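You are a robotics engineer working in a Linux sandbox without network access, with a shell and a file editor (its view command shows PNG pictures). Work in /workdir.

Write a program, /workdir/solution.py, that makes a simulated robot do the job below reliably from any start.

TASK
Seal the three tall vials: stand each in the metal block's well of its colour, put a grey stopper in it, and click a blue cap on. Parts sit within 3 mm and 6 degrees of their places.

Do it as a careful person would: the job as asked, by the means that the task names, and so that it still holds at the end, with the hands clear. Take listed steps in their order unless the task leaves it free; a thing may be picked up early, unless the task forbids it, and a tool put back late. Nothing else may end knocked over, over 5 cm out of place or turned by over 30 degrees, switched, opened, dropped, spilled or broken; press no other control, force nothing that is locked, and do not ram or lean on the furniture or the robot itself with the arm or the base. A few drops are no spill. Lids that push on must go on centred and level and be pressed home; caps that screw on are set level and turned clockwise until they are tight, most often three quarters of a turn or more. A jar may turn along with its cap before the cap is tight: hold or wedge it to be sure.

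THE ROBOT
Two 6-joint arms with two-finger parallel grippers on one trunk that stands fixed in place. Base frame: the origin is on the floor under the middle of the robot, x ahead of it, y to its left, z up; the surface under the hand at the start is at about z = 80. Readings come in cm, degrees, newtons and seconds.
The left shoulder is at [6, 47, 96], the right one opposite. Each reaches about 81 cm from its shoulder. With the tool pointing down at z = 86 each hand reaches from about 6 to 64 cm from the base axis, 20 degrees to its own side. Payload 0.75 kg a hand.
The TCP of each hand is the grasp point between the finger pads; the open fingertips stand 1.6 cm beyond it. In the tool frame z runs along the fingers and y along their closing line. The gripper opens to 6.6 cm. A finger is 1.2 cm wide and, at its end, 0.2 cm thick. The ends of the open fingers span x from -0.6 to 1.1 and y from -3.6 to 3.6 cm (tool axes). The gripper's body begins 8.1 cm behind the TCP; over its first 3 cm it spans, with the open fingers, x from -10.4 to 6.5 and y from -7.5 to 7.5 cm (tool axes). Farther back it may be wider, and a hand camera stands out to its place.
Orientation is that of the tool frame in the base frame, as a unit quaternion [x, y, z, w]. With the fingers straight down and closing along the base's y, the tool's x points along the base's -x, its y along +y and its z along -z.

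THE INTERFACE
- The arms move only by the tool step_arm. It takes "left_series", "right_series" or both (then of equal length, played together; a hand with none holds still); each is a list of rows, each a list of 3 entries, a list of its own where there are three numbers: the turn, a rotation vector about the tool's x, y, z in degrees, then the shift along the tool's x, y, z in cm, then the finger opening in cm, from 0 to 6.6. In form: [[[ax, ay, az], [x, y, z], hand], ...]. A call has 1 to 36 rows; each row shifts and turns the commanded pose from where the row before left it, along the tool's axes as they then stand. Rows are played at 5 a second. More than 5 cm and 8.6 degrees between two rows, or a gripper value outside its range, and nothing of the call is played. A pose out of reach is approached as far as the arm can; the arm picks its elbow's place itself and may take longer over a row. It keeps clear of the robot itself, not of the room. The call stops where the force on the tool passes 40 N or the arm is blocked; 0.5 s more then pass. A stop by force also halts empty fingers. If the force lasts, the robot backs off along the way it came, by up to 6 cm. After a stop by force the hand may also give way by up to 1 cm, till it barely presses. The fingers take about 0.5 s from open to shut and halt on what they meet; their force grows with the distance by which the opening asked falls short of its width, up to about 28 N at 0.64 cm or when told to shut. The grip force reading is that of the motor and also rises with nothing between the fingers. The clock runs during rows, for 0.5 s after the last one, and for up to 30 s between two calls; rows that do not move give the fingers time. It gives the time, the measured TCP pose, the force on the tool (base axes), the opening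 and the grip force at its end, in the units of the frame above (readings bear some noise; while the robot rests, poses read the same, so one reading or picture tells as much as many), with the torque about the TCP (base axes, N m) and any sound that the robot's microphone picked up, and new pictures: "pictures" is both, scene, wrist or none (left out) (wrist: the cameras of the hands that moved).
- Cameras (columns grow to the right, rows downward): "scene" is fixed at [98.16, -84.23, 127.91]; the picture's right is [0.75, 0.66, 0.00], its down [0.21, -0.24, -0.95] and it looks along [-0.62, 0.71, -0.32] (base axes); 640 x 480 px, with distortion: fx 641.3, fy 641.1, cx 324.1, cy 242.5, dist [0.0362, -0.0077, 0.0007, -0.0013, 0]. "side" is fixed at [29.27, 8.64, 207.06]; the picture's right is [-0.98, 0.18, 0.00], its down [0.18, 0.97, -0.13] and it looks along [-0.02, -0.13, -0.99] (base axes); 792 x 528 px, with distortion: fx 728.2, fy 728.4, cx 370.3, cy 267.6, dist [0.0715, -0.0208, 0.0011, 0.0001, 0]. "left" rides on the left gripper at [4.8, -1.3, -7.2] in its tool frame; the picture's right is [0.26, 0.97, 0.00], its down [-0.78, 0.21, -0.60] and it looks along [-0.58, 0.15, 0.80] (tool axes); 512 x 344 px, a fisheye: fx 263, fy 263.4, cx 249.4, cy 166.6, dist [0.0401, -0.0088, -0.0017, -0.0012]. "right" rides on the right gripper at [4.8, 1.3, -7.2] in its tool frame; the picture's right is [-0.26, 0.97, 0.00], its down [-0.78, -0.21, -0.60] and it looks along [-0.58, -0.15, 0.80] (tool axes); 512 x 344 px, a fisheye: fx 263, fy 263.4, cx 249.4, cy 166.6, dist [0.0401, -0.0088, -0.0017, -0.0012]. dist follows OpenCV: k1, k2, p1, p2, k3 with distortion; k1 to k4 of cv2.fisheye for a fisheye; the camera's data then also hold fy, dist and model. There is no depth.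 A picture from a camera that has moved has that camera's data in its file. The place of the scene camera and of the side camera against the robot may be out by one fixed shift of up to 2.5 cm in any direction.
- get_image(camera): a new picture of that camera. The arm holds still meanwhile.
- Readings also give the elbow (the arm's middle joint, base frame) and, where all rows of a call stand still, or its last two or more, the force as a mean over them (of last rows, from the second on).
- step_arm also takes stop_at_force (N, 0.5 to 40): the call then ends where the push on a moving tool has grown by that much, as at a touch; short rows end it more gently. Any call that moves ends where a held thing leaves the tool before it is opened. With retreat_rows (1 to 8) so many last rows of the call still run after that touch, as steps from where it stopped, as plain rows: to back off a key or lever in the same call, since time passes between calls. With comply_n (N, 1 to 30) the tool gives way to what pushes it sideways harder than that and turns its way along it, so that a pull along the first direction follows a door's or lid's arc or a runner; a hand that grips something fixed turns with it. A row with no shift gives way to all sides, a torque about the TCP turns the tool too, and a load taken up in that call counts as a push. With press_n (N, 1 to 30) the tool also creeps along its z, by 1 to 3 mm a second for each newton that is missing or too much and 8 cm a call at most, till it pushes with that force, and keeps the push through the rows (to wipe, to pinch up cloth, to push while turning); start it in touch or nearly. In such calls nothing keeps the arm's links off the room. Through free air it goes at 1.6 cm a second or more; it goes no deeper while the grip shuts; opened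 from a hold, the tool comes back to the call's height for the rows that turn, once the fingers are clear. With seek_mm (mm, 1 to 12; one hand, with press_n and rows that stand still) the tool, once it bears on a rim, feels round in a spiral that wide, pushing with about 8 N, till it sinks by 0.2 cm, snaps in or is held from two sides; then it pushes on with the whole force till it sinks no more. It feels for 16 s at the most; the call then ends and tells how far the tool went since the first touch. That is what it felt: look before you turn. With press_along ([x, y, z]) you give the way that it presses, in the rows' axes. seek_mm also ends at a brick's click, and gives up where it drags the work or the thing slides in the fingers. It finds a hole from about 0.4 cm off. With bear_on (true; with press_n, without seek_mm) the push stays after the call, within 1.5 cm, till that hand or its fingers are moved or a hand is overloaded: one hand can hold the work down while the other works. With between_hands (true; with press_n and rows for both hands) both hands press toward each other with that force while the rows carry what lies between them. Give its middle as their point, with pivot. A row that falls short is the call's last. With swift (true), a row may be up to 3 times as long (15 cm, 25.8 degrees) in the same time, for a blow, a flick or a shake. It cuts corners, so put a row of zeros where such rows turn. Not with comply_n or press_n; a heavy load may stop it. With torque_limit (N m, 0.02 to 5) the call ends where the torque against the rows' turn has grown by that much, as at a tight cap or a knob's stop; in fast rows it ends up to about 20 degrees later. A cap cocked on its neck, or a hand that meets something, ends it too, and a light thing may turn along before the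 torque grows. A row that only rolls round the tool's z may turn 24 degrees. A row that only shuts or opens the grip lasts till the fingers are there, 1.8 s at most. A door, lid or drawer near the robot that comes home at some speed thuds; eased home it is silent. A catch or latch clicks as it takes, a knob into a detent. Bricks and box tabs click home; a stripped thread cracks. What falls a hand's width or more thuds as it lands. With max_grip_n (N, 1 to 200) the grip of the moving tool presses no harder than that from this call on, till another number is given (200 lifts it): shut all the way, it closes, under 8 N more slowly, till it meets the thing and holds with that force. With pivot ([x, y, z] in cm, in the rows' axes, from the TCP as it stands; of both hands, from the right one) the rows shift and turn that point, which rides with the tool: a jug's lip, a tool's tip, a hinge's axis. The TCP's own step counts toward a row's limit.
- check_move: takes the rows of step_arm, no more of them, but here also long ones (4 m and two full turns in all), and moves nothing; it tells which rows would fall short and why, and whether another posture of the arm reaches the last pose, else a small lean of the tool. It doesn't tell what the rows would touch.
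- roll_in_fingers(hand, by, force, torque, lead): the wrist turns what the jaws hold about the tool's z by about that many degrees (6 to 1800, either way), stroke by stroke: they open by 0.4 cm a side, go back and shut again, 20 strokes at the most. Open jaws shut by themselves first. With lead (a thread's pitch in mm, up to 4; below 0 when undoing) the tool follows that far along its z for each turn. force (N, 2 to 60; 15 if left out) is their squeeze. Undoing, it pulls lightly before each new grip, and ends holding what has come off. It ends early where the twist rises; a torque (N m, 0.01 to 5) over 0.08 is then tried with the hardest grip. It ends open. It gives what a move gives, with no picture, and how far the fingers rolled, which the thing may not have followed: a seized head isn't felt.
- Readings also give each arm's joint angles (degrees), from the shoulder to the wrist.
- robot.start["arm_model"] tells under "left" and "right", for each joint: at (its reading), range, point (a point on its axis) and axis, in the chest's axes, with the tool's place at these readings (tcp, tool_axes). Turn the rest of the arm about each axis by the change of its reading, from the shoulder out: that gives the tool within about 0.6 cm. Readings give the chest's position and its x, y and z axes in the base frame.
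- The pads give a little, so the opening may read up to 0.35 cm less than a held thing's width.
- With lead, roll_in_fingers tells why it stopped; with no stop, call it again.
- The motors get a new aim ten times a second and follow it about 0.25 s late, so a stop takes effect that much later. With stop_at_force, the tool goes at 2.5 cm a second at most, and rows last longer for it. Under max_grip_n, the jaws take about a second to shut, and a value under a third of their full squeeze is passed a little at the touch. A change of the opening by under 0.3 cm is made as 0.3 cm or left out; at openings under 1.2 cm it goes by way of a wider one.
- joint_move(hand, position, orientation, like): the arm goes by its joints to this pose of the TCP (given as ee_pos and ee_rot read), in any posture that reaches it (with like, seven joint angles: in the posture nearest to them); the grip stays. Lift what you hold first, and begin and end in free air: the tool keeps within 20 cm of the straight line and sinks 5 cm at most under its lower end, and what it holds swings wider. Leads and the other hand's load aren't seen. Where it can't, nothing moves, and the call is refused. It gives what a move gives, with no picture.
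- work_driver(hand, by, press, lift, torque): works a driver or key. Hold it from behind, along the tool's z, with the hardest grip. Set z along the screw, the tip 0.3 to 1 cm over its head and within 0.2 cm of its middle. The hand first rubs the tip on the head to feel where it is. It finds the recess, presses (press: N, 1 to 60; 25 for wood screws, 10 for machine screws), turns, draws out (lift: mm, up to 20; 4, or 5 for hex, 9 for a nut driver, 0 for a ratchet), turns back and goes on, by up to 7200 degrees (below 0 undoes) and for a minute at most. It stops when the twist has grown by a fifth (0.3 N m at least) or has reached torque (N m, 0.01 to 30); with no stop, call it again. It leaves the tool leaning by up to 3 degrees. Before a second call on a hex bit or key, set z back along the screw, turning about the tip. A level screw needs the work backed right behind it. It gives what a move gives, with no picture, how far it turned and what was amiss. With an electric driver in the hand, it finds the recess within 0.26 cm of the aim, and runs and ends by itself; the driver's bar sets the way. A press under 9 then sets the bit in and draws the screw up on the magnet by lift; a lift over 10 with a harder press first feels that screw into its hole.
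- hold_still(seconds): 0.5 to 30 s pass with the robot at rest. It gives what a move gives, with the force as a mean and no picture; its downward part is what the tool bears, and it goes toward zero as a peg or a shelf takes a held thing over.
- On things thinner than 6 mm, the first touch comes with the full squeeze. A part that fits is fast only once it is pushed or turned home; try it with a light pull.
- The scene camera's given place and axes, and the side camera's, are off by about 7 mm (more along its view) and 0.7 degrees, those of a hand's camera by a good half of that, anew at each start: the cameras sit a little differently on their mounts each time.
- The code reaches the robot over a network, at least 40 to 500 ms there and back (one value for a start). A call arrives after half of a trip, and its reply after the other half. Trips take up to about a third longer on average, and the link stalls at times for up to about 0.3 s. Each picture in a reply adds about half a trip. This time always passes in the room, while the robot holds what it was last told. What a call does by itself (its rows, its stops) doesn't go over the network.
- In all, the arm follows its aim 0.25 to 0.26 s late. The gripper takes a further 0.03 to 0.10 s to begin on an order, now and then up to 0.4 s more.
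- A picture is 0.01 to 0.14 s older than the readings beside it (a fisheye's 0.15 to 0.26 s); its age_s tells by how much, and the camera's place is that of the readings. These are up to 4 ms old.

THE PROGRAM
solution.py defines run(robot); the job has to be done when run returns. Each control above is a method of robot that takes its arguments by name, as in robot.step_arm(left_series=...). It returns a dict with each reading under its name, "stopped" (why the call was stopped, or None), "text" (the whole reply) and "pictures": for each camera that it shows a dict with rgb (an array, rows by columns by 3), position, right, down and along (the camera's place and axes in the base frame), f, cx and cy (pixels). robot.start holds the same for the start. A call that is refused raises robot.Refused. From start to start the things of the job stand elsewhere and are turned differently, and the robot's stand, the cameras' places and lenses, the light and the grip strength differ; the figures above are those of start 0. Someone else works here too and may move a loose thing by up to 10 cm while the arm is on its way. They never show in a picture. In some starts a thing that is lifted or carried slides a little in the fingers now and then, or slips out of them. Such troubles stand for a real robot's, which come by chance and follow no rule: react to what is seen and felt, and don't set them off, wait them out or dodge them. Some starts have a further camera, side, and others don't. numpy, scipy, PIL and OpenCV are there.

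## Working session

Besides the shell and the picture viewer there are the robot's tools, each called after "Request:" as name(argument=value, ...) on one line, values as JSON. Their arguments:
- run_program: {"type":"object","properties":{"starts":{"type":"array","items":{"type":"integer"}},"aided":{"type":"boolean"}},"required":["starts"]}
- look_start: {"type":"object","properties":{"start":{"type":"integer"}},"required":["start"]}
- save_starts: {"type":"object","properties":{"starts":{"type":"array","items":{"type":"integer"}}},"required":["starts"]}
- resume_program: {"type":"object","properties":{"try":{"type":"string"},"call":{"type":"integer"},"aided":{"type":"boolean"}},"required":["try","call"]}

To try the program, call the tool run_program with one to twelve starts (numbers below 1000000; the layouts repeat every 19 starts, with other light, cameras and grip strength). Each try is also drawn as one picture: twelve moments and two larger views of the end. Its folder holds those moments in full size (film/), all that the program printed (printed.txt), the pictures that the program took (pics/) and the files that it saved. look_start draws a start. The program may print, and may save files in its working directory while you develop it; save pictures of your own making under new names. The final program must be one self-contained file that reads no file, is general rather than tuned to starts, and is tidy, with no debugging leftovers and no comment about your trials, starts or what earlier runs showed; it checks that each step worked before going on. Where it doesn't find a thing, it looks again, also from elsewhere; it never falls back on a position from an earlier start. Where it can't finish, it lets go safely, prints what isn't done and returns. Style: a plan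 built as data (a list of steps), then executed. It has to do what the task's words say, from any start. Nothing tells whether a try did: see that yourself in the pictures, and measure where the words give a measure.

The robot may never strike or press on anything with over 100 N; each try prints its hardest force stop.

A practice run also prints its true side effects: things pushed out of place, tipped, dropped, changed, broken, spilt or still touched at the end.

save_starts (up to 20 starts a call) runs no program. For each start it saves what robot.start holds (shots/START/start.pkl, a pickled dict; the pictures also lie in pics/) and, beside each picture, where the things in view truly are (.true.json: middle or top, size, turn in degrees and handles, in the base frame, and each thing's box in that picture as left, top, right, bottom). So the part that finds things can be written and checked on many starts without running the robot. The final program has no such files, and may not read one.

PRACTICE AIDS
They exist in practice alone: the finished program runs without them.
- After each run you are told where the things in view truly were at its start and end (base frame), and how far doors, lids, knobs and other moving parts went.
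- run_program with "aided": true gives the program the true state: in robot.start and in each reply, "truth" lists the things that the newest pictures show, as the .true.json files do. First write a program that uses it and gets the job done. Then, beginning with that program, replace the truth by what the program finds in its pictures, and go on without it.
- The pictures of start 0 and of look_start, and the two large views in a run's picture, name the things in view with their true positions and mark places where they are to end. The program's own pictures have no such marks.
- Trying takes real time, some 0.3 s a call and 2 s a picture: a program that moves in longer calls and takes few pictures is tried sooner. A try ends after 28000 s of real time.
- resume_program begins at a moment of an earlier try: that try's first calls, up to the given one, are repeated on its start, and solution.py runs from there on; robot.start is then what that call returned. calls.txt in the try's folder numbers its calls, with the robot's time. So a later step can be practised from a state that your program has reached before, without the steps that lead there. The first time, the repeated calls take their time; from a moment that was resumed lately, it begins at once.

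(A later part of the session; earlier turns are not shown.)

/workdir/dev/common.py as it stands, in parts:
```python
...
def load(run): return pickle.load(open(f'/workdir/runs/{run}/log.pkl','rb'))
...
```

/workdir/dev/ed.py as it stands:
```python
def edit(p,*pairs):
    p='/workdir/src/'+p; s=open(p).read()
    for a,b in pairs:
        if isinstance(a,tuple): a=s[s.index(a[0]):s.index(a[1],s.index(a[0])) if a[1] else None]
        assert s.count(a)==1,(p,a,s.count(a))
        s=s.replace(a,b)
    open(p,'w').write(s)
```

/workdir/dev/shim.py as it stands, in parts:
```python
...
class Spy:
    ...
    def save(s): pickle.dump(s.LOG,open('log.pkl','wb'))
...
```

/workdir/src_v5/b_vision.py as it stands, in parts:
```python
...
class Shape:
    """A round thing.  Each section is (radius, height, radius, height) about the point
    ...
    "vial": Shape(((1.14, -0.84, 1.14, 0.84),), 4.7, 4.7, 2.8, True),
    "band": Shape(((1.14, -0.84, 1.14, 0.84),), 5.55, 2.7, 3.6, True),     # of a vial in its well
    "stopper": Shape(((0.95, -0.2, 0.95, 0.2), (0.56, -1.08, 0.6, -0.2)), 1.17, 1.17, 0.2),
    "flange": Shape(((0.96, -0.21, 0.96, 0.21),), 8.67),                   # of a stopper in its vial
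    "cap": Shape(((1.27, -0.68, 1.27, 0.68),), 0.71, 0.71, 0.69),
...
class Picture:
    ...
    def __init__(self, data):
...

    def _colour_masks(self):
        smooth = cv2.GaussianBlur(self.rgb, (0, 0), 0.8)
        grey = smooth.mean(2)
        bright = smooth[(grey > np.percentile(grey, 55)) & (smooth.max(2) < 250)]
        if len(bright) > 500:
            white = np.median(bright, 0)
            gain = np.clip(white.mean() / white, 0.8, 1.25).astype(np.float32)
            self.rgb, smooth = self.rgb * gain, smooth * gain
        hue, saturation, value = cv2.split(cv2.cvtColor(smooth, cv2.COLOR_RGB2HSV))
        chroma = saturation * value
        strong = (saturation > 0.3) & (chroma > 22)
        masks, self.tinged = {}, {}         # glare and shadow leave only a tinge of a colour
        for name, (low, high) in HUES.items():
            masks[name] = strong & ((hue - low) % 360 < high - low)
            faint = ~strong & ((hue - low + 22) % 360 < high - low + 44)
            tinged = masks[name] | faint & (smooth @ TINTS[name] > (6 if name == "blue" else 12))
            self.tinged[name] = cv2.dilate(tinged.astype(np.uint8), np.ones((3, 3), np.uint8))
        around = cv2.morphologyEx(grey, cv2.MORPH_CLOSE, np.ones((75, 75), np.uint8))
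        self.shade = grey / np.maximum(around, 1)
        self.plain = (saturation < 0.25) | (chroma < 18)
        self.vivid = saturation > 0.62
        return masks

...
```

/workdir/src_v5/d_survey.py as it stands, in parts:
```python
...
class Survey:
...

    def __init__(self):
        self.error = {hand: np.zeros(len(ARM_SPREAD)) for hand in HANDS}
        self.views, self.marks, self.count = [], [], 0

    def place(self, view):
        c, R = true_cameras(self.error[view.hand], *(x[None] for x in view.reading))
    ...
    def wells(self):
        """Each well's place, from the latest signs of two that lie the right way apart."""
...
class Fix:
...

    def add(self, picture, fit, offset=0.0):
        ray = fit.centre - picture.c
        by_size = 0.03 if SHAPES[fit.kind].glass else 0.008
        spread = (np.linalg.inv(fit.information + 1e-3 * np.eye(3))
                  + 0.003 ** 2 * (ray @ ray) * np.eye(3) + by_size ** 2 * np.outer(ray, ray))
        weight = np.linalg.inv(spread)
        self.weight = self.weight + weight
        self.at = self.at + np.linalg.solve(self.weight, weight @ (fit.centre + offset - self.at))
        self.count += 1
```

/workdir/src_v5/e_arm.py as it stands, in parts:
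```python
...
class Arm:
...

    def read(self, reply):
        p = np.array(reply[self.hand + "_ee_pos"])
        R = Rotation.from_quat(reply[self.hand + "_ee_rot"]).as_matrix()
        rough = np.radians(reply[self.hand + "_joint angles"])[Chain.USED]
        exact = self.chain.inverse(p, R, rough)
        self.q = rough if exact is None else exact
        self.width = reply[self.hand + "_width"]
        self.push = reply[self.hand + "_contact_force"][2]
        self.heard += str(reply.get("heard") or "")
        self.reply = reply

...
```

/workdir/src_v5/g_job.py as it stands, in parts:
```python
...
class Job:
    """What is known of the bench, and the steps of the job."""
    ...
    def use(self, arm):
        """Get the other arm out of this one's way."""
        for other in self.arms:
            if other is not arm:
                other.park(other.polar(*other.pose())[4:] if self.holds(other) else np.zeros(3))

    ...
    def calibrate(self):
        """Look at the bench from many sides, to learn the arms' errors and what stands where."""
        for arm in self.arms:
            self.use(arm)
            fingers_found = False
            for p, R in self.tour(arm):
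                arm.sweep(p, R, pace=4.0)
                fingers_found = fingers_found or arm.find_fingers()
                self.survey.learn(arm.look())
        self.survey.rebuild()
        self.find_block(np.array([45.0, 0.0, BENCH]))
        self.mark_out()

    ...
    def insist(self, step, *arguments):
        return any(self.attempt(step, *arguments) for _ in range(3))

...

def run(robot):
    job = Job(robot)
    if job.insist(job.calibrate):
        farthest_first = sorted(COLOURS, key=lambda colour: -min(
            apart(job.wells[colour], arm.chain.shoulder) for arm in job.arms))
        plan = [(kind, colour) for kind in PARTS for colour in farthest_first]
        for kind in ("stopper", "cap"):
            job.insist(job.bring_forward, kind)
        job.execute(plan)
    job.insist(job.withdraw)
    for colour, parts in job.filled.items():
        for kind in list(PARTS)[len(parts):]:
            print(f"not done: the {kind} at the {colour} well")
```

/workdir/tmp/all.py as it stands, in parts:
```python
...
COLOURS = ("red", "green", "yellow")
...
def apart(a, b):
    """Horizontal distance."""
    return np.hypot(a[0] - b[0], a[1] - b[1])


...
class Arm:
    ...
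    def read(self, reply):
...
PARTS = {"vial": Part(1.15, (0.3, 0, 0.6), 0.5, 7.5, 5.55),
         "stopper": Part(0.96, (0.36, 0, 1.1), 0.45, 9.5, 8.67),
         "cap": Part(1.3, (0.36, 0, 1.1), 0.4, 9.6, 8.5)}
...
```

Request:
run_program(starts=[8,10,11,13], aided=true)

```text
start 8: the program ran to its end; ended at 1123 s after 576 calls; force stops 0; side effects: none; picture: runs/031_start8/film.png
truly, at the start (base frame, cm): sealing block middle [42.3, 11.4, 81.4], turned 105.0 degrees; wood headspace vial middle [29.6, 7.6, 83.7], turned -14.0 degrees; rubber stopper middle [24.0, -6.9, 80.7], turned 83.0 degrees; cork headspace vial middle [25.5, 19.0, 83.7], turned 159.0 degrees; rubber stopper middle [41.8, 26.1, 80.7], turned 62.0 degrees; resin headspace vial middle [39.2, 35.6, 83.7], turned 51.0 degrees; rubber stopper middle [40.8, -1.0, 80.7], turned 161.0 degrees; snap cap middle [25.3, 14.0, 80.7], turned 150.0 degrees; snap cap middle [34.2, 8.5, 80.7], turned -92.0 degrees; snap cap middle [27.1, -2.5, 80.7], turned -161.0 degrees; stopper holder middle [35.0, -8.0, 80.4], turned -90.0 degrees; vial holder middle [31.5, 30.0, 80.8], turned -90.0 degrees; bowl of water middle [55.0, 35.0, 82.5], turned -90.0 degrees; bench cloth middle [55.8, -15.2, 80.1], its own corners [[45.5, -5.2, 80.1], [45.6, -24.9, 80.1], [65.4, -24.9, 80.1], [65.3, -5.2, 80.1]], 100% lying open; balance power key middle [69.2, 48.2, 86.8], slid to -0.0 (shut 0.0, open 0.2); tare key middle [69.2, 51.0, 86.8], slid to -0.0 (shut 0.0, open 0.2)
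truly, at the end (base frame, cm): sealing block middle [42.3, 11.4, 81.4], turned 105.0 degrees; wood headspace vial middle [25.4, 6.1, 81.1], turned -70.0 degrees; rubber stopper middle [42.3, 11.5, 88.2], turned 127.0 degrees; cork headspace vial middle [42.3, 11.5, 84.6], turned 168.0 degrees; rubber stopper middle [40.8, 16.8, 88.2], turned 76.0 degrees; resin headspace vial middle [40.8, 16.8, 84.6], turned 35.0 degrees; rubber stopper middle [40.8, -1.0, 80.7], turned 161.0 degrees; snap cap middle [22.8, 22.7, 80.7], turned 156.0 degrees; snap cap middle [40.8, 16.8, 88.5], turned -117.0 degrees; snap cap middle [42.3, 11.5, 88.5], turned -146.0 degrees; vial holder middle [31.5, 30.0, 80.8], turned -90.0 degrees
truly, parts that move: balance power key slides from 0 (shut) to 2 (open) mm: -0 at the start, -0 to -0 on the way, -0 at the end; tare key slides from 0 (shut) to 2 (open) mm: -0 at the start, -0 to -0 on the way, -0 at the end
the vial has slipped out of the fingers
the vial is nowhere to be seen
the vial is nowhere to be seen
the vial is nowhere to be seen
the vial is nowhere to be seen
the vial is nowhere to be seen
the cap is no longer there
not done: the vial at the red well
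not done: the stopper at the red well
not done: the cap at the red well

start 10: the program ran to its end; ended at 638 s after 440 calls; force stops 0; side effects: none; picture: runs/031_start10/film.png
truly, at the start (base frame, cm): sealing block middle [40.7, 12.9, 81.4], turned -15.0 degrees; wood headspace vial middle [35.2, 31.0, 83.7], turned 11.0 degrees; rubber stopper middle [53.0, 20.6, 80.7], turned -98.0 degrees; cork headspace vial middle [48.7, 33.3, 83.7], turned -98.0 degrees; rubber stopper middle [52.9, -6.2, 80.7], turned 132.0 degrees; resin headspace vial middle [48.0, 40.2, 83.7], turned 99.0 degrees; rubber stopper middle [37.7, -1.6, 80.7], turned -89.0 degrees; snap cap middle [35.8, -7.0, 80.7], turned 127.0 degrees; snap cap middle [53.7, 13.0, 80.7], turned -76.0 degrees; snap cap middle [50.7, 3.3, 80.7], turned 110.0 degrees; stopper holder middle [45.0, -8.0, 80.4], turned -90.0 degrees; vial holder middle [41.5, 30.0, 80.8], turned -90.0 degrees; bench cloth middle [65.8, -15.2, 80.1], its own corners [[55.5, -5.2, 80.1], [55.6, -24.9, 80.1], [75.4, -24.9, 80.1], [75.3, -5.2, 80.1]], 100% lying open; bowl of water middle [65.0, 35.0, 82.5], turned -90.0 degrees
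truly, at the end (base frame, cm): sealing block middle [40.7, 12.9, 81.4], turned -15.0 degrees; wood headspace vial middle [35.4, 14.2, 84.6], turned -5.0 degrees; rubber stopper middle [40.8, 12.8, 88.2], turned -113.0 degrees; cork headspace vial middle [40.8, 12.8, 84.6], turned -119.0 degrees; rubber stopper middle [35.5, 14.2, 88.2], turned 156.0 degrees; resin headspace vial middle [46.1, 11.5, 84.6], turned 39.0 degrees; rubber stopper middle [46.1, 11.6, 88.2], turned -64.0 degrees; snap cap middle [40.8, 12.8, 88.5], turned 155.0 degrees; snap cap middle [46.1, 11.5, 88.5], turned -24.0 degrees; snap cap middle [35.4, 14.2, 88.5], turned 116.0 degrees; vial holder middle [41.5, 30.0, 80.8], turned -90.0 degrees
truly, parts that move: balance power key slides from 0 (shut) to 2 (open) mm: -0 at the start, -0 to -0 on the way, -0 at the end; tare key slides from 0 (shut) to 2 (open) mm: -0 at the start, -0 to -0 on the way, -0 at the end; right glass door slides from 0 (shut) to 150 (open) mm: 0 at the start, 0 to 0 on the way, 0 at the end
the vial isn't seen to sit straight in the fingers

start 11: the program ran to its end; ended at 680 s after 420 calls; force stops 0; side effects: none; picture: runs/031_start11/film.png
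truly, at the start (base frame, cm): sealing block middle [46.2, 16.4, 81.4], turned 99.0 degrees; wood headspace vial middle [26.0, 28.5, 83.7], turned -86.0 degrees; rubber stopper middle [33.4, 8.2, 80.7], turned -93.0 degrees; cork headspace vial middle [33.7, -3.6, 83.7], turned -168.0 degrees; rubber stopper middle [34.3, 15.5, 80.7], turned -8.0 degrees; resin headspace vial middle [43.7, 35.3, 83.7], turned 175.0 degrees; rubber stopper middle [33.7, -14.4, 80.7], turned 55.0 degrees; snap cap middle [41.4, 3.6, 80.7], turned 121.0 degrees; snap cap middle [28.2, -4.0, 80.7], turned -39.0 degrees; snap cap middle [46.4, -7.2, 80.7], turned -154.0 degrees; stopper holder middle [40.0, -8.0, 80.4], turned -90.0 degrees; vial holder middle [36.5, 30.0, 80.8], turned -90.0 degrees; bench cloth middle [60.8, -15.2, 80.1], its own corners [[50.5, -5.2, 80.1], [50.6, -24.9, 80.1], [70.4, -24.9, 80.1], [70.3, -5.1, 80.1]], 100% lying open; bowl of water middle [60.0, 35.0, 82.5], turned -90.0 degrees
truly, at the end (base frame, cm): sealing block middle [46.2, 16.4, 81.4], turned 99.0 degrees; wood headspace vial middle [47.1, 10.9, 84.6], turned -93.0 degrees; rubber stopper middle [46.2, 16.4, 88.2], turned -85.0 degrees; cork headspace vial middle [46.2, 16.3, 84.6], turned -144.0 degrees; rubber stopper middle [47.1, 10.9, 88.2], turned -25.0 degrees; resin headspace vial middle [45.4, 21.9, 84.6], turned 140.0 degrees; rubber stopper middle [45.4, 21.9, 88.2], turned 81.0 degrees; snap cap middle [46.2, 16.3, 88.5], turned -175.0 degrees; snap cap middle [47.1, 10.9, 88.5], turned -24.0 degrees; snap cap middle [45.4, 21.9, 88.5], turned -146.0 degrees; vial holder middle [36.5, 30.0, 80.8], turned -90.0 degrees
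truly, parts that move: top drawer slides from 0 (shut) to 445 (open) mm: 0 at the start, 0 to 0 on the way, 0 at the end; balance power key slides from 0 (shut) to 2 (open) mm: -0 at the start, -0 to -0 on the way, -0 at the end
the vial has slipped out of the fingers

start 13: the program ran to its end; ended at 694 s after 433 calls; force stops 0; side effects: none; picture: runs/031_start13/film.png
truly, at the start (base frame, cm): sealing block middle [42.7, -1.3, 81.4], turned -86.0 degrees; wood headspace vial middle [29.4, -1.0, 83.7], turned 57.0 degrees; rubber stopper middle [25.1, 0.1, 80.7], turned 112.0 degrees; cork headspace vial middle [24.6, 19.9, 83.7], turned -120.0 degrees; rubber stopper middle [31.2, -19.8, 80.7], turned -115.0 degrees; resin headspace vial middle [27.7, 6.4, 83.7], turned 119.0 degrees; rubber stopper middle [35.3, -1.4, 80.7], turned -122.0 degrees; snap cap middle [40.7, 15.2, 80.7], turned -69.0 degrees; snap cap middle [41.6, -21.3, 80.7], turned -56.0 degrees; snap cap middle [25.5, -24.3, 80.7], turned 129.0 degrees; vial holder middle [31.5, 20.0, 80.8], turned -90.0 degrees; stopper holder middle [35.0, -18.0, 80.4], turned -90.0 degrees; bowl of water middle [55.0, 25.0, 82.5], turned -90.0 degrees; bench cloth middle [55.8, -25.2, 80.1], its own corners [[45.5, -15.2, 80.1], [45.6, -34.9, 80.1], [65.4, -34.9, 80.1], [65.3, -15.2, 80.1]], 100% lying open; marker pen middle [73.5, 15.0, 80.9], turned -78.0 degrees
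truly, at the end (base frame, cm): sealing block middle [42.7, -1.3, 81.4], turned -86.0 degrees; wood headspace vial middle [42.2, 4.3, 84.6], turned 72.0 degrees; rubber stopper middle [42.2, 4.3, 88.2], turned 131.0 degrees; cork headspace vial middle [42.6, -1.3, 84.6], turned -118.0 degrees; rubber stopper middle [43.0, -6.8, 88.2], turned -80.0 degrees; resin headspace vial middle [43.0, -6.8, 84.6], turned 104.0 degrees; rubber stopper middle [42.6, -1.3, 88.2], turned -88.0 degrees; snap cap middle [42.2, 4.3, 88.5], turned -65.0 degrees; snap cap middle [42.6, -1.3, 88.5], turned -20.0 degrees; snap cap middle [43.0, -6.8, 88.5], turned 133.0 degrees; vial holder middle [31.5, 20.0, 80.8], turned -90.0 degrees; stopper holder middle [35.0, -18.0, 80.4], turned -90.0 degrees
truly, parts that move: right glass door slides from 0 (shut) to 150 (open) mm: 0 at the start, 0 to 0 on the way, 0 at the end; balance power key slides from 0 (shut) to 2 (open) mm: -0 at the start, -0 to -0 on the way, -0 at the end; tare key slides from 0 (shut) to 2 (open) mm: -0 at the start, -0 to -0 on the way, -0 at the end
the vial has slipped out of the fingers
```

```bash
cd /workdir/dev && cat ed.py && python3 - <<'E'
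from ed import edit
edit('d_survey.py',
 ('''    def __init__(self):
        self.error = {hand''','''    def __init__(self):
        self.clear()

    def clear(self):
        self.error = {hand'''))
edit('g_job.py',
 ('''        for arm in self.arms:
            self.use(arm)
            fingers_found = False''','''        self.survey.clear()
        for arm in self.arms:
            self.use(arm)
            fingers_found = False'''),
 ('''def run(robot):
    job = Job(robot)
    if job.insist(job.calibrate):
        farthest_first = sorted(COLOURS, key=lambda colour: -min(
            apart(job.wells[colour], arm.chain.shoulder) for arm in job.arms))
        plan = [(kind, colour) for kind in PARTS for colour in farthest_first]
''','''def make_plan(job):
    """The list of steps, each the kind of a part and the colour of its well: all the vials, then
    the stoppers, then the caps, and of each kind first the one for the farthest well."""
    def distance(colour):
        return min(apart(job.wells[colour], arm.chain.shoulder) for arm in job.arms)

    colours = sorted(COLOURS, key=distance, reverse=True)
    return [(kind, colour) for kind in PARTS for colour in colours]


def run(robot):
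    job = Job(robot)
    if job.insist(job.calibrate):
        plan = make_plan(job)
'''))
edit('b_vision.py',
 ('''    "flange": Shape(((0.96, -0.21, 0.96, 0.21),), 8.67),                   # of a stopper in its vial''',
  '''    "flange": Shape(((0.96, -0.21, 0.96, 0.21),), 8.67),                # of a stopper in its vial'''),
 ('''2.7, 3.6, True),     # of a vial''','''2.7, 3.6, True),  # of a vial'''))
E
cd .. && awk 'length>100{print FILENAME": "FNR": "length}' src/*.py; cat src/*.py > tmp/all.py; python3 - <<'E'
import ast,re,collections
src=open('/workdir/tmp/all.py').read(); T=ast.parse(src)
names=collections.Counter(re.findall(r'[A-Za-z_]\w*',src))
defs=[n.name for n in ast.walk(T) if isinstance(n,(ast.FunctionDef,ast.ClassDef))]
defs+=[t.id for n in ast.walk(T) if isinstance(n,ast.Assign) for x in n.targets for t in ast.walk(x) if isinstance(t,ast.Name)]
defs+=[t.attr for n in ast.walk(T) if isinstance(n,ast.Assign) for x in n.targets for t in ast.walk(x) if isinstance(t,ast.Attribute)]
defs+=[n.target.id for n in ast.walk(T) if isinstance(n,ast.AnnAssign)]
defs+=[a.asname or a.name for n in T.body if isinstance(n,(ast.Import,ast.ImportFrom)) for a in n.names]
print('once:',sorted({d for d in defs if names[d]<2}))
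# unused locals / args
for f in ast.walk(T):
    if isinstance(f,ast.FunctionDef):
        st={n.id for n in ast.walk(f) if isinstance(n,ast.Name) and isinstance(n.ctx,ast.Store)}|{a.arg for a in f.args.args}
        ld={n.id for n in ast.walk(f) if isinstance(n,ast.Name) and isinstance(n.ctx,ast.Load)}
        if st-ld-{'_','self'}: print(f.name,st-ld)
print('no docstring:',[f.name for f in ast.walk(T) if isinstance(f,ast.FunctionDef) and not ast.get_docstring(f) and f.end_lineno-f.lineno>7])
E
grep -nE "truth|aided|start [0-9]|run [0-9]|trial|debug|TODO|open\(" tmp/all.py
```

```text
def edit(p,*pairs):
    p='/workdir/src/'+p; s=open(p).read()
    for a,b in pairs:
        if isinstance(a,tuple): a=s[s.index(a[0]):s.index(a[1],s.index(a[0])) if a[1] else None]
        assert s.count(a)==1,(p,a,s.count(a))
        s=s.replace(a,b)
    open(p,'w').write(s)
once: []
no docstring: ['run', '__init__', '_colour_masks', 'add', '__init__', 'read']
```

```bash
cd /workdir/dev && python3 - <<'E'
from ed import edit
edit('g_job.py',('''def run(robot):
''','''def run(robot):
    """Survey the bench, work through the plan, and tell what is left undone."""
'''))
edit('b_vision.py',('''    def _colour_masks(self):
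''','''    def _colour_masks(self):
        """Take out the colour cast, and sort the pixels by hue and by shade."""
'''))
edit('d_survey.py',('''    def add(self, picture, fit, offset=0.0):
''','''    def add(self, picture, fit, offset=0.0):
        """Weigh in a fit; the offset leads from the fitted shape to the thing."""
'''))
edit('e_arm.py',('''    def read(self, reply):
''','''    def read(self, reply):
        """Take in a reply; the tool's pose tells the joints more finely than their readings."""
'''))
E
cd .. && awk 'length>100{print FILENAME": "FNR": "length}' src/*.py; cat src/*.py > solution.py && python3 -m py_compile solution.py && tail -32 solution.py && md5sum solution.py && cp solution.py tmp/final_candidate.py
```

```text
            self.attempt(self.bring, *step)

    def withdraw(self):
        """Leave the hands empty and clear of the work."""
        if self.load:
            self.set_down()
        for arm in self.arms:
            arm.park()


def make_plan(job):
    """The list of steps, each the kind of a part and the colour of its well: all the vials, then
    the stoppers, then the caps, and of each kind first the one for the farthest well."""
    def distance(colour):
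        return min(apart(job.wells[colour], arm.chain.shoulder) for arm in job.arms)

    colours = sorted(COLOURS, key=distance, reverse=True)
    return [(kind, colour) for kind in PARTS for colour in colours]


def run(robot):
    """Survey the bench, work through the plan, and tell what is left undone."""
    job = Job(robot)
    if job.insist(job.calibrate):
        plan = make_plan(job)
        for kind in ("stopper", "cap"):
            job.insist(job.bring_forward, kind)
        job.execute(plan)
    job.insist(job.withdraw)
    for colour, parts in job.filled.items():
        for kind in list(PARTS)[len(parts):]:
            print(f"not done: the {kind} at the {colour} well")
3416cc73974349169cdbbd53cac52a83  solution.py
```

Request:
run_program(starts=[71,72,73,74,75,76,77,78])

```text
start 71: the program ran to its end; ended at 725 s after 470 calls; force stops 0; side effects: none; picture: runs/032_start71/film.png
truly, at the start (base frame, cm): sealing block middle [48.9, -0.9, 81.4], turned -102.0 degrees; wood headspace vial middle [48.1, 19.1, 83.7], turned -32.0 degrees; rubber stopper middle [29.5, 1.9, 80.7], turned -127.0 degrees; cork headspace vial middle [34.1, 4.3, 83.7], turned 124.0 degrees; rubber stopper middle [25.6, -16.4, 80.7], turned -50.0 degrees; resin headspace vial middle [47.6, 29.8, 83.7], turned -133.0 degrees; rubber stopper middle [30.8, -11.0, 80.7], turned 43.0 degrees; snap cap middle [26.8, 8.0, 80.7], turned -102.0 degrees; snap cap middle [36.3, -5.4, 80.7], turned 175.0 degrees; snap cap middle [47.5, -23.9, 80.7], turned -15.0 degrees; stopper holder middle [40.0, -18.0, 80.4], turned -90.0 degrees; vial holder middle [36.5, 20.0, 80.8], turned -90.0 degrees; bench cloth middle [60.8, -25.2, 80.1], its own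 corners [[50.5, -15.2, 80.1], [50.6, -34.9, 80.1], [70.4, -34.9, 80.1], [70.3, -15.2, 80.1]], 100% lying open; bowl of water middle [60.0, 25.0, 82.5], turned -90.0 degrees; sponge middle [74.7, -33.3, 81.6]
truly, at the end (base frame, cm): sealing block middle [48.9, -0.9, 81.4], turned -102.0 degrees; wood headspace vial middle [50.0, 4.5, 84.6], turned -54.0 degrees; rubber stopper middle [47.7, -6.3, 88.2], turned -137.0 degrees; cork headspace vial middle [48.8, -0.9, 84.6], turned 108.0 degrees; rubber stopper middle [50.0, 4.5, 88.2], turned -31.0 degrees; resin headspace vial middle [47.7, -6.3, 84.6], turned 156.0 degrees; rubber stopper middle [48.8, -0.9, 88.2], turned 45.0 degrees; snap cap middle [48.8, -0.9, 88.5], turned -114.0 degrees; snap cap middle [50.0, 4.5, 88.5], turned 170.0 degrees; snap cap middle [47.7, -6.3, 88.5], turned 0.0 degrees; vial holder middle [36.5, 20.0, 80.8], turned -90.0 degrees; stopper holder middle [40.0, -18.0, 80.4], turned -90.0 degrees
truly, parts that move: balance power key slides from 0 (shut) to 2 (open) mm: -0 at the start, -0 to -0 on the way, -0 at the end; tare key slides from 0 (shut) to 2 (open) mm: -0 at the start, -0 to -0 on the way, -0 at the end; third drawer slides from 0 (shut) to 445 (open) mm: 0 at the start, 0 to 0 on the way, 0 at the end
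the stopper is no longer there

start 72: the program ran to its end; ended at 583 s after 400 calls; force stops 0; side effects: none; picture: runs/032_start72/film.png
truly, at the start (base frame, cm): sealing block middle [51.9, 10.9, 81.4], turned -97.0 degrees; wood headspace vial middle [51.9, 38.1, 83.7], turned -104.0 degrees; rubber stopper middle [44.7, 3.7, 80.7], turned 135.0 degrees; cork headspace vial middle [34.1, 35.9, 83.7], turned 112.0 degrees; rubber stopper middle [32.8, -8.6, 80.7], turned -166.0 degrees; resin headspace vial middle [35.4, 14.3, 83.7], turned 41.0 degrees; rubber stopper middle [33.7, -2.8, 80.7], turned 42.0 degrees; snap cap middle [42.7, 18.5, 80.7], turned 101.0 degrees; snap cap middle [38.3, 7.2, 80.7], turned -47.0 degrees; snap cap middle [53.6, -11.1, 80.7], turned -30.0 degrees; stopper holder middle [45.0, -8.0, 80.4], turned -90.0 degrees; vial holder middle [41.5, 30.0, 80.8], turned -90.0 degrees; bench cloth middle [65.8, -15.2, 80.1], its own corners [[55.5, -5.2, 80.1], [55.6, -24.9, 80.1], [75.4, -24.9, 80.1], [75.3, -5.2, 80.1]], 100% lying open
truly, at the end (base frame, cm): sealing block middle [51.9, 10.9, 81.4], turned -97.0 degrees; wood headspace vial middle [52.5, 16.3, 84.6], turned -147.0 degrees; rubber stopper middle [51.2, 5.4, 88.2], turned 93.0 degrees; cork headspace vial middle [51.9, 10.9, 84.6], turned 75.0 degrees; rubber stopper middle [51.9, 10.8, 88.2], turned -169.0 degrees; resin headspace vial middle [51.3, 5.4, 84.6], turned 46.0 degrees; rubber stopper middle [52.5, 16.3, 88.2], turned 49.0 degrees; snap cap middle [52.5, 16.3, 88.5], turned 105.0 degrees; snap cap middle [51.9, 10.9, 88.5], turned -64.0 degrees; snap cap middle [51.3, 5.4, 88.5], turned -38.0 degrees; vial holder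 middle [41.5, 30.0, 80.8], turned -90.0 degrees
truly, parts that move: right glass door slides from 0 (shut) to 150 (open) mm: 0 at the start, 0 to 0 on the way, 0 at the end

start 73: the program ran to its end; ended at 612 s after 421 calls; force stops 0; side effects: none; picture: runs/032_start73/film.png
truly, at the start (base frame, cm): sealing block middle [58.1, 4.8, 81.4], turned -92.0 degrees; wood headspace vial middle [40.5, 18.4, 83.7], turned -178.0 degrees; rubber stopper middle [43.7, -9.9, 80.7], turned 109.0 degrees; cork headspace vial middle [39.0, 32.0, 83.7], turned -93.0 degrees; rubber stopper middle [43.3, 10.7, 80.7], turned -15.0 degrees; resin headspace vial middle [41.4, -1.5, 83.7], turned 173.0 degrees; rubber stopper middle [57.3, -10.8, 80.7], turned 131.0 degrees; snap cap middle [56.0, -18.8, 80.7], turned -146.0 degrees; snap cap middle [38.8, 7.0, 80.7], turned -11.0 degrees; snap cap middle [38.7, -12.7, 80.7], turned 119.0 degrees; vial holder middle [46.5, 25.0, 80.8], turned -90.0 degrees; stopper holder middle [50.0, -13.0, 80.4], turned -90.0 degrees
truly, at the end (base frame, cm): sealing block middle [58.1, 4.8, 81.4], turned -92.0 degrees; wood headspace vial middle [58.3, 10.3, 84.6], turned -171.0 degrees; rubber stopper middle [58.0, 4.9, 88.2], turned 120.0 degrees; cork headspace vial middle [58.0, 4.9, 84.6], turned -82.0 degrees; rubber stopper middle [58.3, 10.3, 88.2], turned 8.0 degrees; resin headspace vial middle [57.9, -0.7, 84.6], turned 173.0 degrees; rubber stopper middle [57.9, -0.7, 88.2], turned 137.0 degrees; snap cap middle [57.9, -0.7, 88.5], turned -114.0 degrees; snap cap middle [58.3, 10.3, 88.5], turned -5.0 degrees; snap cap middle [58.0, 4.9, 88.5], turned 122.0 degrees; vial holder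 middle [46.5, 25.0, 80.8], turned -90.0 degrees
truly, parts that move: second drawer slides from 0 (shut) to 445 (open) mm: 0 at the start, 0 to 0 on the way, 0 at the end

start 74: the program ran to its end; ended at 817 s after 436 calls; force stops 0; side effects: none; picture: runs/032_start74/film.png
truly, at the start (base frame, cm): sealing block middle [43.3, 3.2, 81.4], turned 177.0 degrees; wood headspace vial middle [26.7, -0.8, 83.7], turned 40.0 degrees; rubber stopper middle [39.9, -22.6, 80.7], turned 59.0 degrees; cork headspace vial middle [23.5, 23.4, 83.7], turned 54.0 degrees; rubber stopper middle [26.6, -7.0, 80.7], turned -75.0 degrees; resin headspace vial middle [26.3, 11.3, 83.7], turned 142.0 degrees; rubber stopper middle [41.4, -17.5, 80.7], turned -8.0 degrees; snap cap middle [36.6, 9.8, 80.7], turned 108.0 degrees; snap cap middle [29.0, -11.8, 80.7], turned -106.0 degrees; snap cap middle [26.2, -20.6, 80.7], turned -67.0 degrees; stopper holder middle [35.0, -13.0, 80.4], turned -90.0 degrees; vial holder middle [31.5, 25.0, 80.8], turned -90.0 degrees; bench cloth middle [55.8, -20.2, 80.1], its own corners [[45.5, -10.2, 80.1], [45.6, -29.9, 80.1], [65.4, -29.9, 80.1], [65.3, -10.1, 80.1]], 100% lying open; bowl of water middle [55.0, 30.0, 82.5], turned -90.0 degrees; sponge middle [69.8, -28.3, 81.6]
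truly, at the end (base frame, cm): sealing block middle [43.3, 3.2, 81.4], turned 177.0 degrees; wood headspace vial middle [48.8, 3.0, 84.6], turned 60.0 degrees; rubber stopper middle [37.9, 3.4, 88.2], turned 111.0 degrees; cork headspace vial middle [43.3, 3.1, 84.6], turned 67.0 degrees; rubber stopper middle [48.8, 3.0, 88.2], turned -44.0 degrees; resin headspace vial middle [37.9, 3.4, 84.6], turned 169.0 degrees; rubber stopper middle [43.3, 3.1, 88.2], turned -30.0 degrees; snap cap middle [43.3, 3.1, 88.5], turned 164.0 degrees; snap cap middle [48.8, 3.0, 88.5], turned -94.0 degrees; snap cap middle [37.9, 3.4, 88.5], turned -83.0 degrees; vial holder middle [31.5, 25.0, 80.8], turned -90.0 degrees
truly, parts that move: balance power key slides from 0 (shut) to 2 (open) mm: -0 at the start, -0 to -0 on the way, -0 at the end; tare key slides from 0 (shut) to 2 (open) mm: -0 at the start, -0 to -0 on the way, -0 at the end

start 75: the program ran to its end; ended at 682 s after 411 calls; force stops 0; side effects: none; picture: runs/032_start75/film.png
truly, at the start (base frame, cm): sealing block middle [41.1, 1.5, 81.4], turned 167.0 degrees; wood headspace vial middle [24.7, 33.1, 83.7], turned 105.0 degrees; rubber stopper middle [28.4, 6.1, 80.7], turned -140.0 degrees; cork headspace vial middle [24.2, 11.3, 83.7], turned -35.0 degrees; rubber stopper middle [25.5, -7.8, 80.7], turned 114.0 degrees; resin headspace vial middle [25.9, 24.2, 83.7], turned 173.0 degrees; rubber stopper middle [28.8, -22.8, 80.7], turned -49.0 degrees; snap cap middle [42.4, 16.8, 80.7], turned -14.0 degrees; snap cap middle [27.5, -14.8, 80.7], turned 100.0 degrees; snap cap middle [42.9, -11.2, 80.7], turned -103.0 degrees; stopper holder middle [35.0, -13.0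, 80.4], turned -90.0 degrees; bench cloth middle [55.8, -20.2, 80.1], its own corners [[45.5, -10.2, 80.1], [45.6, -29.9, 80.1], [65.4, -29.9, 80.1], [65.3, -10.1, 80.1]], 100% lying open; vial holder middle [31.5, 25.0, 80.8], turned -90.0 degrees; sponge middle [69.8, -28.3, 81.6]
truly, at the end (base frame, cm): sealing block middle [41.1, 1.5, 81.4], turned 167.0 degrees; wood headspace vial middle [46.6, 0.3, 84.6], turned 90.0 degrees; rubber stopper middle [41.1, 1.5, 88.2], turned -141.0 degrees; cork headspace vial middle [41.1, 1.5, 84.6], turned -25.0 degrees; rubber stopper middle [46.6, 0.3, 88.2], turned 154.0 degrees; resin headspace vial middle [35.7, 2.7, 84.6], turned 176.0 degrees; rubber stopper middle [35.7, 2.7, 88.2], turned -70.0 degrees; snap cap middle [41.1, 1.5, 88.5], turned -16.0 degrees; snap cap middle [46.6, 0.3, 88.5], turned 122.0 degrees; snap cap middle [35.7, 2.7, 88.5], turned -117.0 degrees; vial holder middle [31.5, 25.0, 80.8], turned -90.0 degrees
truly, parts that move: balance power key slides from 0 (shut) to 2 (open) mm: -0 at the start, -0 to -0 on the way, -0 at the end; tare key slides from 0 (shut) to 2 (open) mm: -0 at the start, -0 to -0 on the way, -0 at the end

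start 76: the program ran to its end; ended at 611 s after 419 calls; force stops 0; side effects: none; picture: runs/032_start76/film.png
truly, at the start (base frame, cm): sealing block middle [43.5, -4.6, 81.4], turned -79.0 degrees; wood headspace vial middle [26.7, -12.8, 83.7], turned 30.0 degrees; rubber stopper middle [43.3, -27.0, 80.7], turned 95.0 degrees; cork headspace vial middle [23.8, 13.7, 83.7], turned 160.0 degrees; rubber stopper middle [32.6, -0.9, 80.7], turned 77.0 degrees; resin headspace vial middle [26.2, 7.8, 83.7], turned 40.0 degrees; rubber stopper middle [42.4, 13.3, 80.7], turned 31.0 degrees; snap cap middle [32.6, 6.5, 80.7], turned 54.0 degrees; snap cap middle [23.3, -24.5, 80.7], turned -64.0 degrees; snap cap middle [24.9, -2.3, 80.7], turned 113.0 degrees; vial holder middle [31.5, 20.0, 80.8], turned -90.0 degrees; bowl of water middle [55.0, 25.0, 82.5], turned -90.0 degrees; stopper holder middle [35.0, -18.0, 80.4], turned -90.0 degrees; bench cloth middle [55.8, -25.2, 80.1], its own corners [[45.5, -15.2, 80.1], [45.6, -34.9, 80.1], [65.4, -34.9, 80.1], [65.3, -15.1, 80.1]], 100% lying open
truly, at the end (base frame, cm): sealing block middle [43.5, -4.6, 81.4], turned -79.0 degrees; wood headspace vial middle [42.4, 0.9, 84.6], turned 23.0 degrees; rubber stopper middle [44.5, -10.1, 88.2], turned 130.0 degrees; cork headspace vial middle [43.5, -4.7, 84.6], turned 113.0 degrees; rubber stopper middle [43.5, -4.7, 88.2], turned 79.0 degrees; resin headspace vial middle [44.5, -10.0, 84.6], turned 31.0 degrees; rubber stopper middle [42.4, 0.9, 88.2], turned 24.0 degrees; snap cap middle [42.4, 0.9, 88.5], turned 57.0 degrees; snap cap middle [44.5, -10.0, 88.5], turned -41.0 degrees; snap cap middle [43.5, -4.7, 88.5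], turned 115.0 degrees; vial holder middle [31.5, 20.0, 80.8], turned -90.0 degrees; stopper holder middle [35.0, -18.0, 80.4], turned -90.0 degrees
truly, parts that move: balance power key slides from 0 (shut) to 2 (open) mm: -0 at the start, -0 to -0 on the way, -0 at the end; tare key slides from 0 (shut) to 2 (open) mm: -0 at the start, -0 to -0 on the way, -0 at the end

start 77: the program ran to its end; ended at 847 s after 514 calls; force stops 0; side effects: none; picture: runs/032_start77/film.png
truly, at the start (base frame, cm): sealing block middle [38.8, -2.2, 81.4], turned 16.0 degrees; wood headspace vial middle [34.5, 19.0, 83.7], turned -135.0 degrees; rubber stopper middle [44.4, 6.3, 80.7], turned 99.0 degrees; cork headspace vial middle [53.5, 17.5, 83.7], turned -123.0 degrees; rubber stopper middle [52.1, 11.9, 80.7], turned -36.0 degrees; resin headspace vial middle [32.0, 9.4, 83.7], turned -149.0 degrees; rubber stopper middle [35.8, -20.9, 80.7], turned -72.0 degrees; snap cap middle [52.3, -25.2, 80.7], turned -91.0 degrees; snap cap middle [51.7, -7.8, 80.7], turned 180.0 degrees; snap cap middle [51.8, -15.6, 80.7], turned -145.0 degrees; stopper holder middle [45.0, -18.0, 80.4], turned -90.0 degrees; vial holder middle [41.5, 20.0, 80.8], turned -90.0 degrees; bench cloth middle [65.8, -25.2, 80.1], its own corners [[55.5, -15.2, 80.1], [55.6, -34.9, 80.1], [75.4, -34.9, 80.1], [75.3, -15.1, 80.1]], 100% lying open; bowl of water middle [65.0, 25.0, 82.5], turned -90.0 degrees
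truly, at the end (base frame, cm): sealing block middle [38.8, -2.2, 81.4], turned 16.0 degrees; wood headspace vial middle [33.6, -3.7, 84.6], turned -112.0 degrees; rubber stopper middle [44.1, -0.7, 88.2], turned 98.0 degrees; cork headspace vial middle [38.8, -2.2, 84.6], turned -136.0 degrees; rubber stopper middle [33.6, -3.7, 88.2], turned -120.0 degrees; resin headspace vial middle [44.1, -0.7, 84.6], turned -145.0 degrees; rubber stopper middle [38.8, -2.2, 88.2], turned -69.0 degrees; snap cap middle [33.6, -3.7, 88.5], turned -52.0 degrees; snap cap middle [44.1, -0.7, 88.5], turned 159.0 degrees; snap cap middle [38.8, -2.2, 88.5], turned -135.0 degrees; vial holder middle [41.5, 20.0, 80.8], turned -90.0 degrees
truly, parts that move: balance power key slides from 0 (shut) to 2 (open) mm: -0 at the start, -0 to -0 on the way, -0 at the end; tare key slides from 0 (shut) to 2 (open) mm: -0 at the start, -0 to -0 on the way, -0 at the end; right glass door slides from 0 (shut) to 150 (open) mm: 0 at the start, 0 to 0 on the way, 0 at the end; second drawer slides from 0 (shut) to 445 (open) mm: 0 at the start, 0 to 0 on the way, 0 at the end
the stopper is no longer there
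there is no room to bring a stopper to the red well

start 78: the program ran to its end; ended at 581 s after 397 calls; force stops 0; side effects: none; picture: runs/032_start78/film.png
truly, at the start (base frame, cm): sealing block middle [46.0, 19.2, 81.4], turned -97.0 degrees; wood headspace vial middle [30.2, 45.0, 83.7], turned 65.0 degrees; rubber stopper middle [47.1, -3.6, 80.7], turned 128.0 degrees; cork headspace vial middle [37.5, 18.4, 83.7], turned -61.0 degrees; rubber stopper middle [29.2, -5.5, 80.7], turned 99.0 degrees; resin headspace vial middle [43.9, 46.2, 83.7], turned -18.0 degrees; rubber stopper middle [33.4, -5.3, 80.7], turned 4.0 degrees; snap cap middle [29.3, 3.4, 80.7], turned -32.0 degrees; snap cap middle [36.7, 10.6, 80.7], turned 13.0 degrees; snap cap middle [27.6, 23.1, 80.7], turned 23.0 degrees; stopper holder middle [40.0, -3.0, 80.4], turned -90.0 degrees; vial holder middle [36.5, 35.0, 80.8], turned -90.0 degrees; bench cloth middle [60.8, -10.2, 80.1], its own corners [[50.5, -0.2, 80.1], [50.6, -19.9, 80.1], [70.4, -19.9, 80.1], [70.3, -0.2, 80.1]], 100% lying open; bowl of water middle [60.0, 40.0, 82.5], turned -90.0 degrees
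truly, at the end (base frame, cm): sealing block middle [46.0, 19.2, 81.4], turned -97.0 degrees; wood headspace vial middle [46.7, 24.5, 84.6], turned -3.0 degrees; rubber stopper middle [46.7, 24.6, 88.2], turned 120.0 degrees; cork headspace vial middle [46.0, 19.1, 84.6], turned -80.0 degrees; rubber stopper middle [46.0, 19.1, 88.2], turned 104.0 degrees; resin headspace vial middle [45.3, 13.7, 84.6], turned -56.0 degrees; rubber stopper middle [45.3, 13.7, 88.2], turned -41.0 degrees; snap cap middle [45.3, 13.7, 88.5], turned -30.0 degrees; snap cap middle [46.7, 24.5, 88.5], turned -36.0 degrees; snap cap middle [46.0, 19.1, 88.5], turned 7.0 degrees; vial holder middle [36.5, 35.0, 80.8], turned -90.0 degrees
truly, parts that move: balance power key slides from 0 (shut) to 2 (open) mm: -0 at the start, -0 to -0 on the way, -0 at the end; tare key slides from 0 (shut) to 2 (open) mm: -0 at the start, -0 to -0 on the way, -0 at the end; right glass door slides from 0 (shut) to 150 (open) mm: 0 at the start, 0 to 0 on the way, 0 at the end
```

View /workdir/runs/032_start77/film.png

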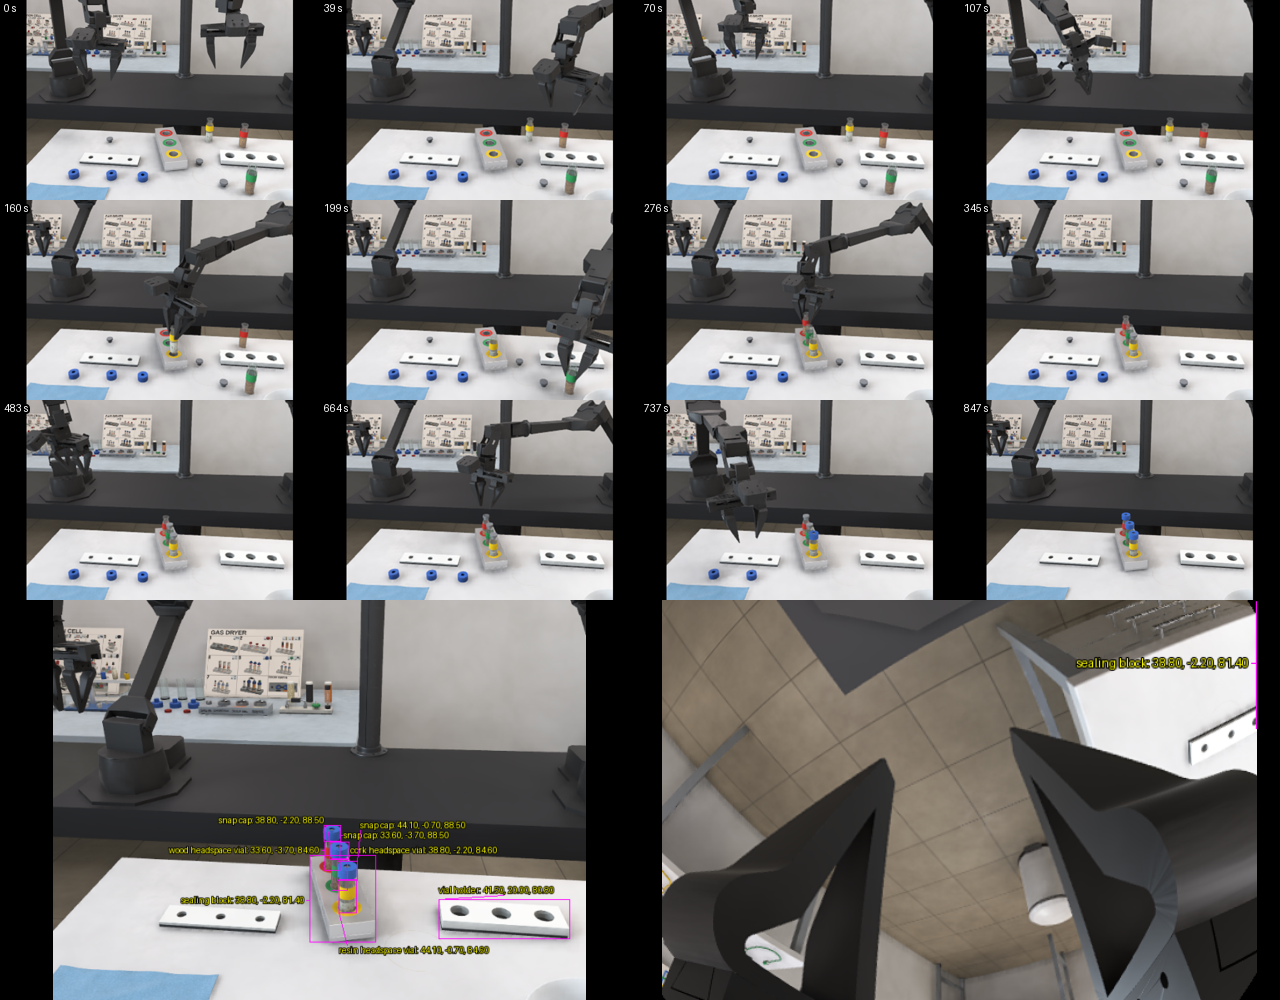

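```bash
cd /workdir/runs/032_start77 && ls | head; ls pics | wc -l; cat printed.txt; sed -n '255,262p' calls.txt | cut -c1-220; ls pics | sed -n '150,160p'; cat pics/$(ls pics | grep json | sed -n 80p) | cut -c1-500
```

```text
calls.txt
film
film.png
pics
printed.txt
solution.py
294
the stopper is no longer there
there is no room to bring a stopper to the red well
255 416.8 s step_arm
256 419.5 s step_arm
257 420.6 s step_arm
258 424.9 s step_arm
259 426.0 s step_arm
260 430.0 s step_arm
261 431.1 s step_arm
262 434.1 s step_arm
270_right.png
280_right.json
280_right.png
284_right.json
284_right.png
287_left.json
287_left.png
291_left.json
291_left.png
296_right.json
296_right.png
{"position": [23.01, -19.41, 99.25], "right": [0.418, 0.8973, 0.1414], "down": [0.4054, -0.3236, 0.8549], "along": [0.813, -0.3001, -0.499], "f": 263.0, "cx": 249.4, "cy": 166.6, "fy": 263.4, "dist": [0.0401, -0.0088, -0.0017, -0.0012], "model": "fisheye", "age_s": 0.231}
```

```bash
cd /workdir/runs/032_start77 && python3 - <<'E'
import glob,json,numpy as np
from PIL import Image,ImageDraw
T={int(l.split()[0]):float(l.split()[1]) for l in open('calls.txt') if l[0].isdigit()}
F=[f for f in sorted(glob.glob('pics/*.json')) if 420<T.get(int(f[5:8]),0)<690]
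print(len(F))
for f in F:
    j=json.load(open(f)); print(f[5:-5],T[int(f[5:8])],np.round(j['position']).astype(int).tolist(),end=' | ')
F=F[::max(1,len(F)//30+1)][:30]
W=Image.new('RGB',(6*256,5*172))
for i,f in enumerate(F):
    im=Image.open(f[:-5]+'.png').resize((256,172)); ImageDraw.Draw(im).text((2,2),f[5:-5],fill=(255,255,0)); W.paste(im,(i%6*256,i//6*172))
W.save('/workdir/tmp/a.png')
E
```

```text
41
260_right 430.0 [30, -24, 89] | 265_right 442.5 [32, -3, 100] | 268_right 450.4 [33, -5, 99] | 270_right 457.2 [33, -5, 98] | 280_right 482.7 [33, -5, 96] | 284_right 497.2 [33, -5, 99] | 287_left 504.8 [46, 14, 100] | 291_left 512.8 [46, 14, 91] | 296_right 520.2 [23, -19, 99] | 298_right 522.7 [34, -18, 103] | 301_right 526.4 [16, -22, 112] | 303_right 529.7 [30, -27, 110] | 305_right 534.8 [44, -39, 107] | 307_right 537.6 [49, -24, 105] | 309_right 541.0 [30, -22, 101] | 312_right 544.5 [25, -4, 102] | 314_right 546.7 [13, -6, 109] | 316_right 549.7 [23, -19, 99] | 318_right 553.3 [34, -18, 103] | 320_right 557.6 [16, -22, 112] | 323_right 561.9 [30, -27, 110] | 325_right 567.6 [44, -39, 107] | 328_left 572.4 [53, 19, 99] | 330_left 574.8 [50, 14, 99] | 332_left 577.3 [48, 21, 99] | 335_left 580.6 [49, 6, 98] | 338_left 585.4 [53, 10, 89] | 340_left 591.3 [53, 10, 88] | 345_left 599.0 [53, 11, 86] | 349_left 603.4 [37, 19, 101] | 353_left 610.8 [32, 10, 92] | 364_left 628.9 [28, 15, 100] | 366_left 631.5 [25, 19, 100] | 368_left 633.9 [25, 11, 100] | 371_left 637.6 [30, 8, 102] | 374_left 643.5 [30, 10, 92] | 376_left 646.2 [30, 10, 91] | 382_left 653.3 [30, 10, 90] | 386_left 657.7 [23, 18, 96] | 389_left 661.6 [31, 14, 87] | 401_left 687.9 [28, 10, 100] | 
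```

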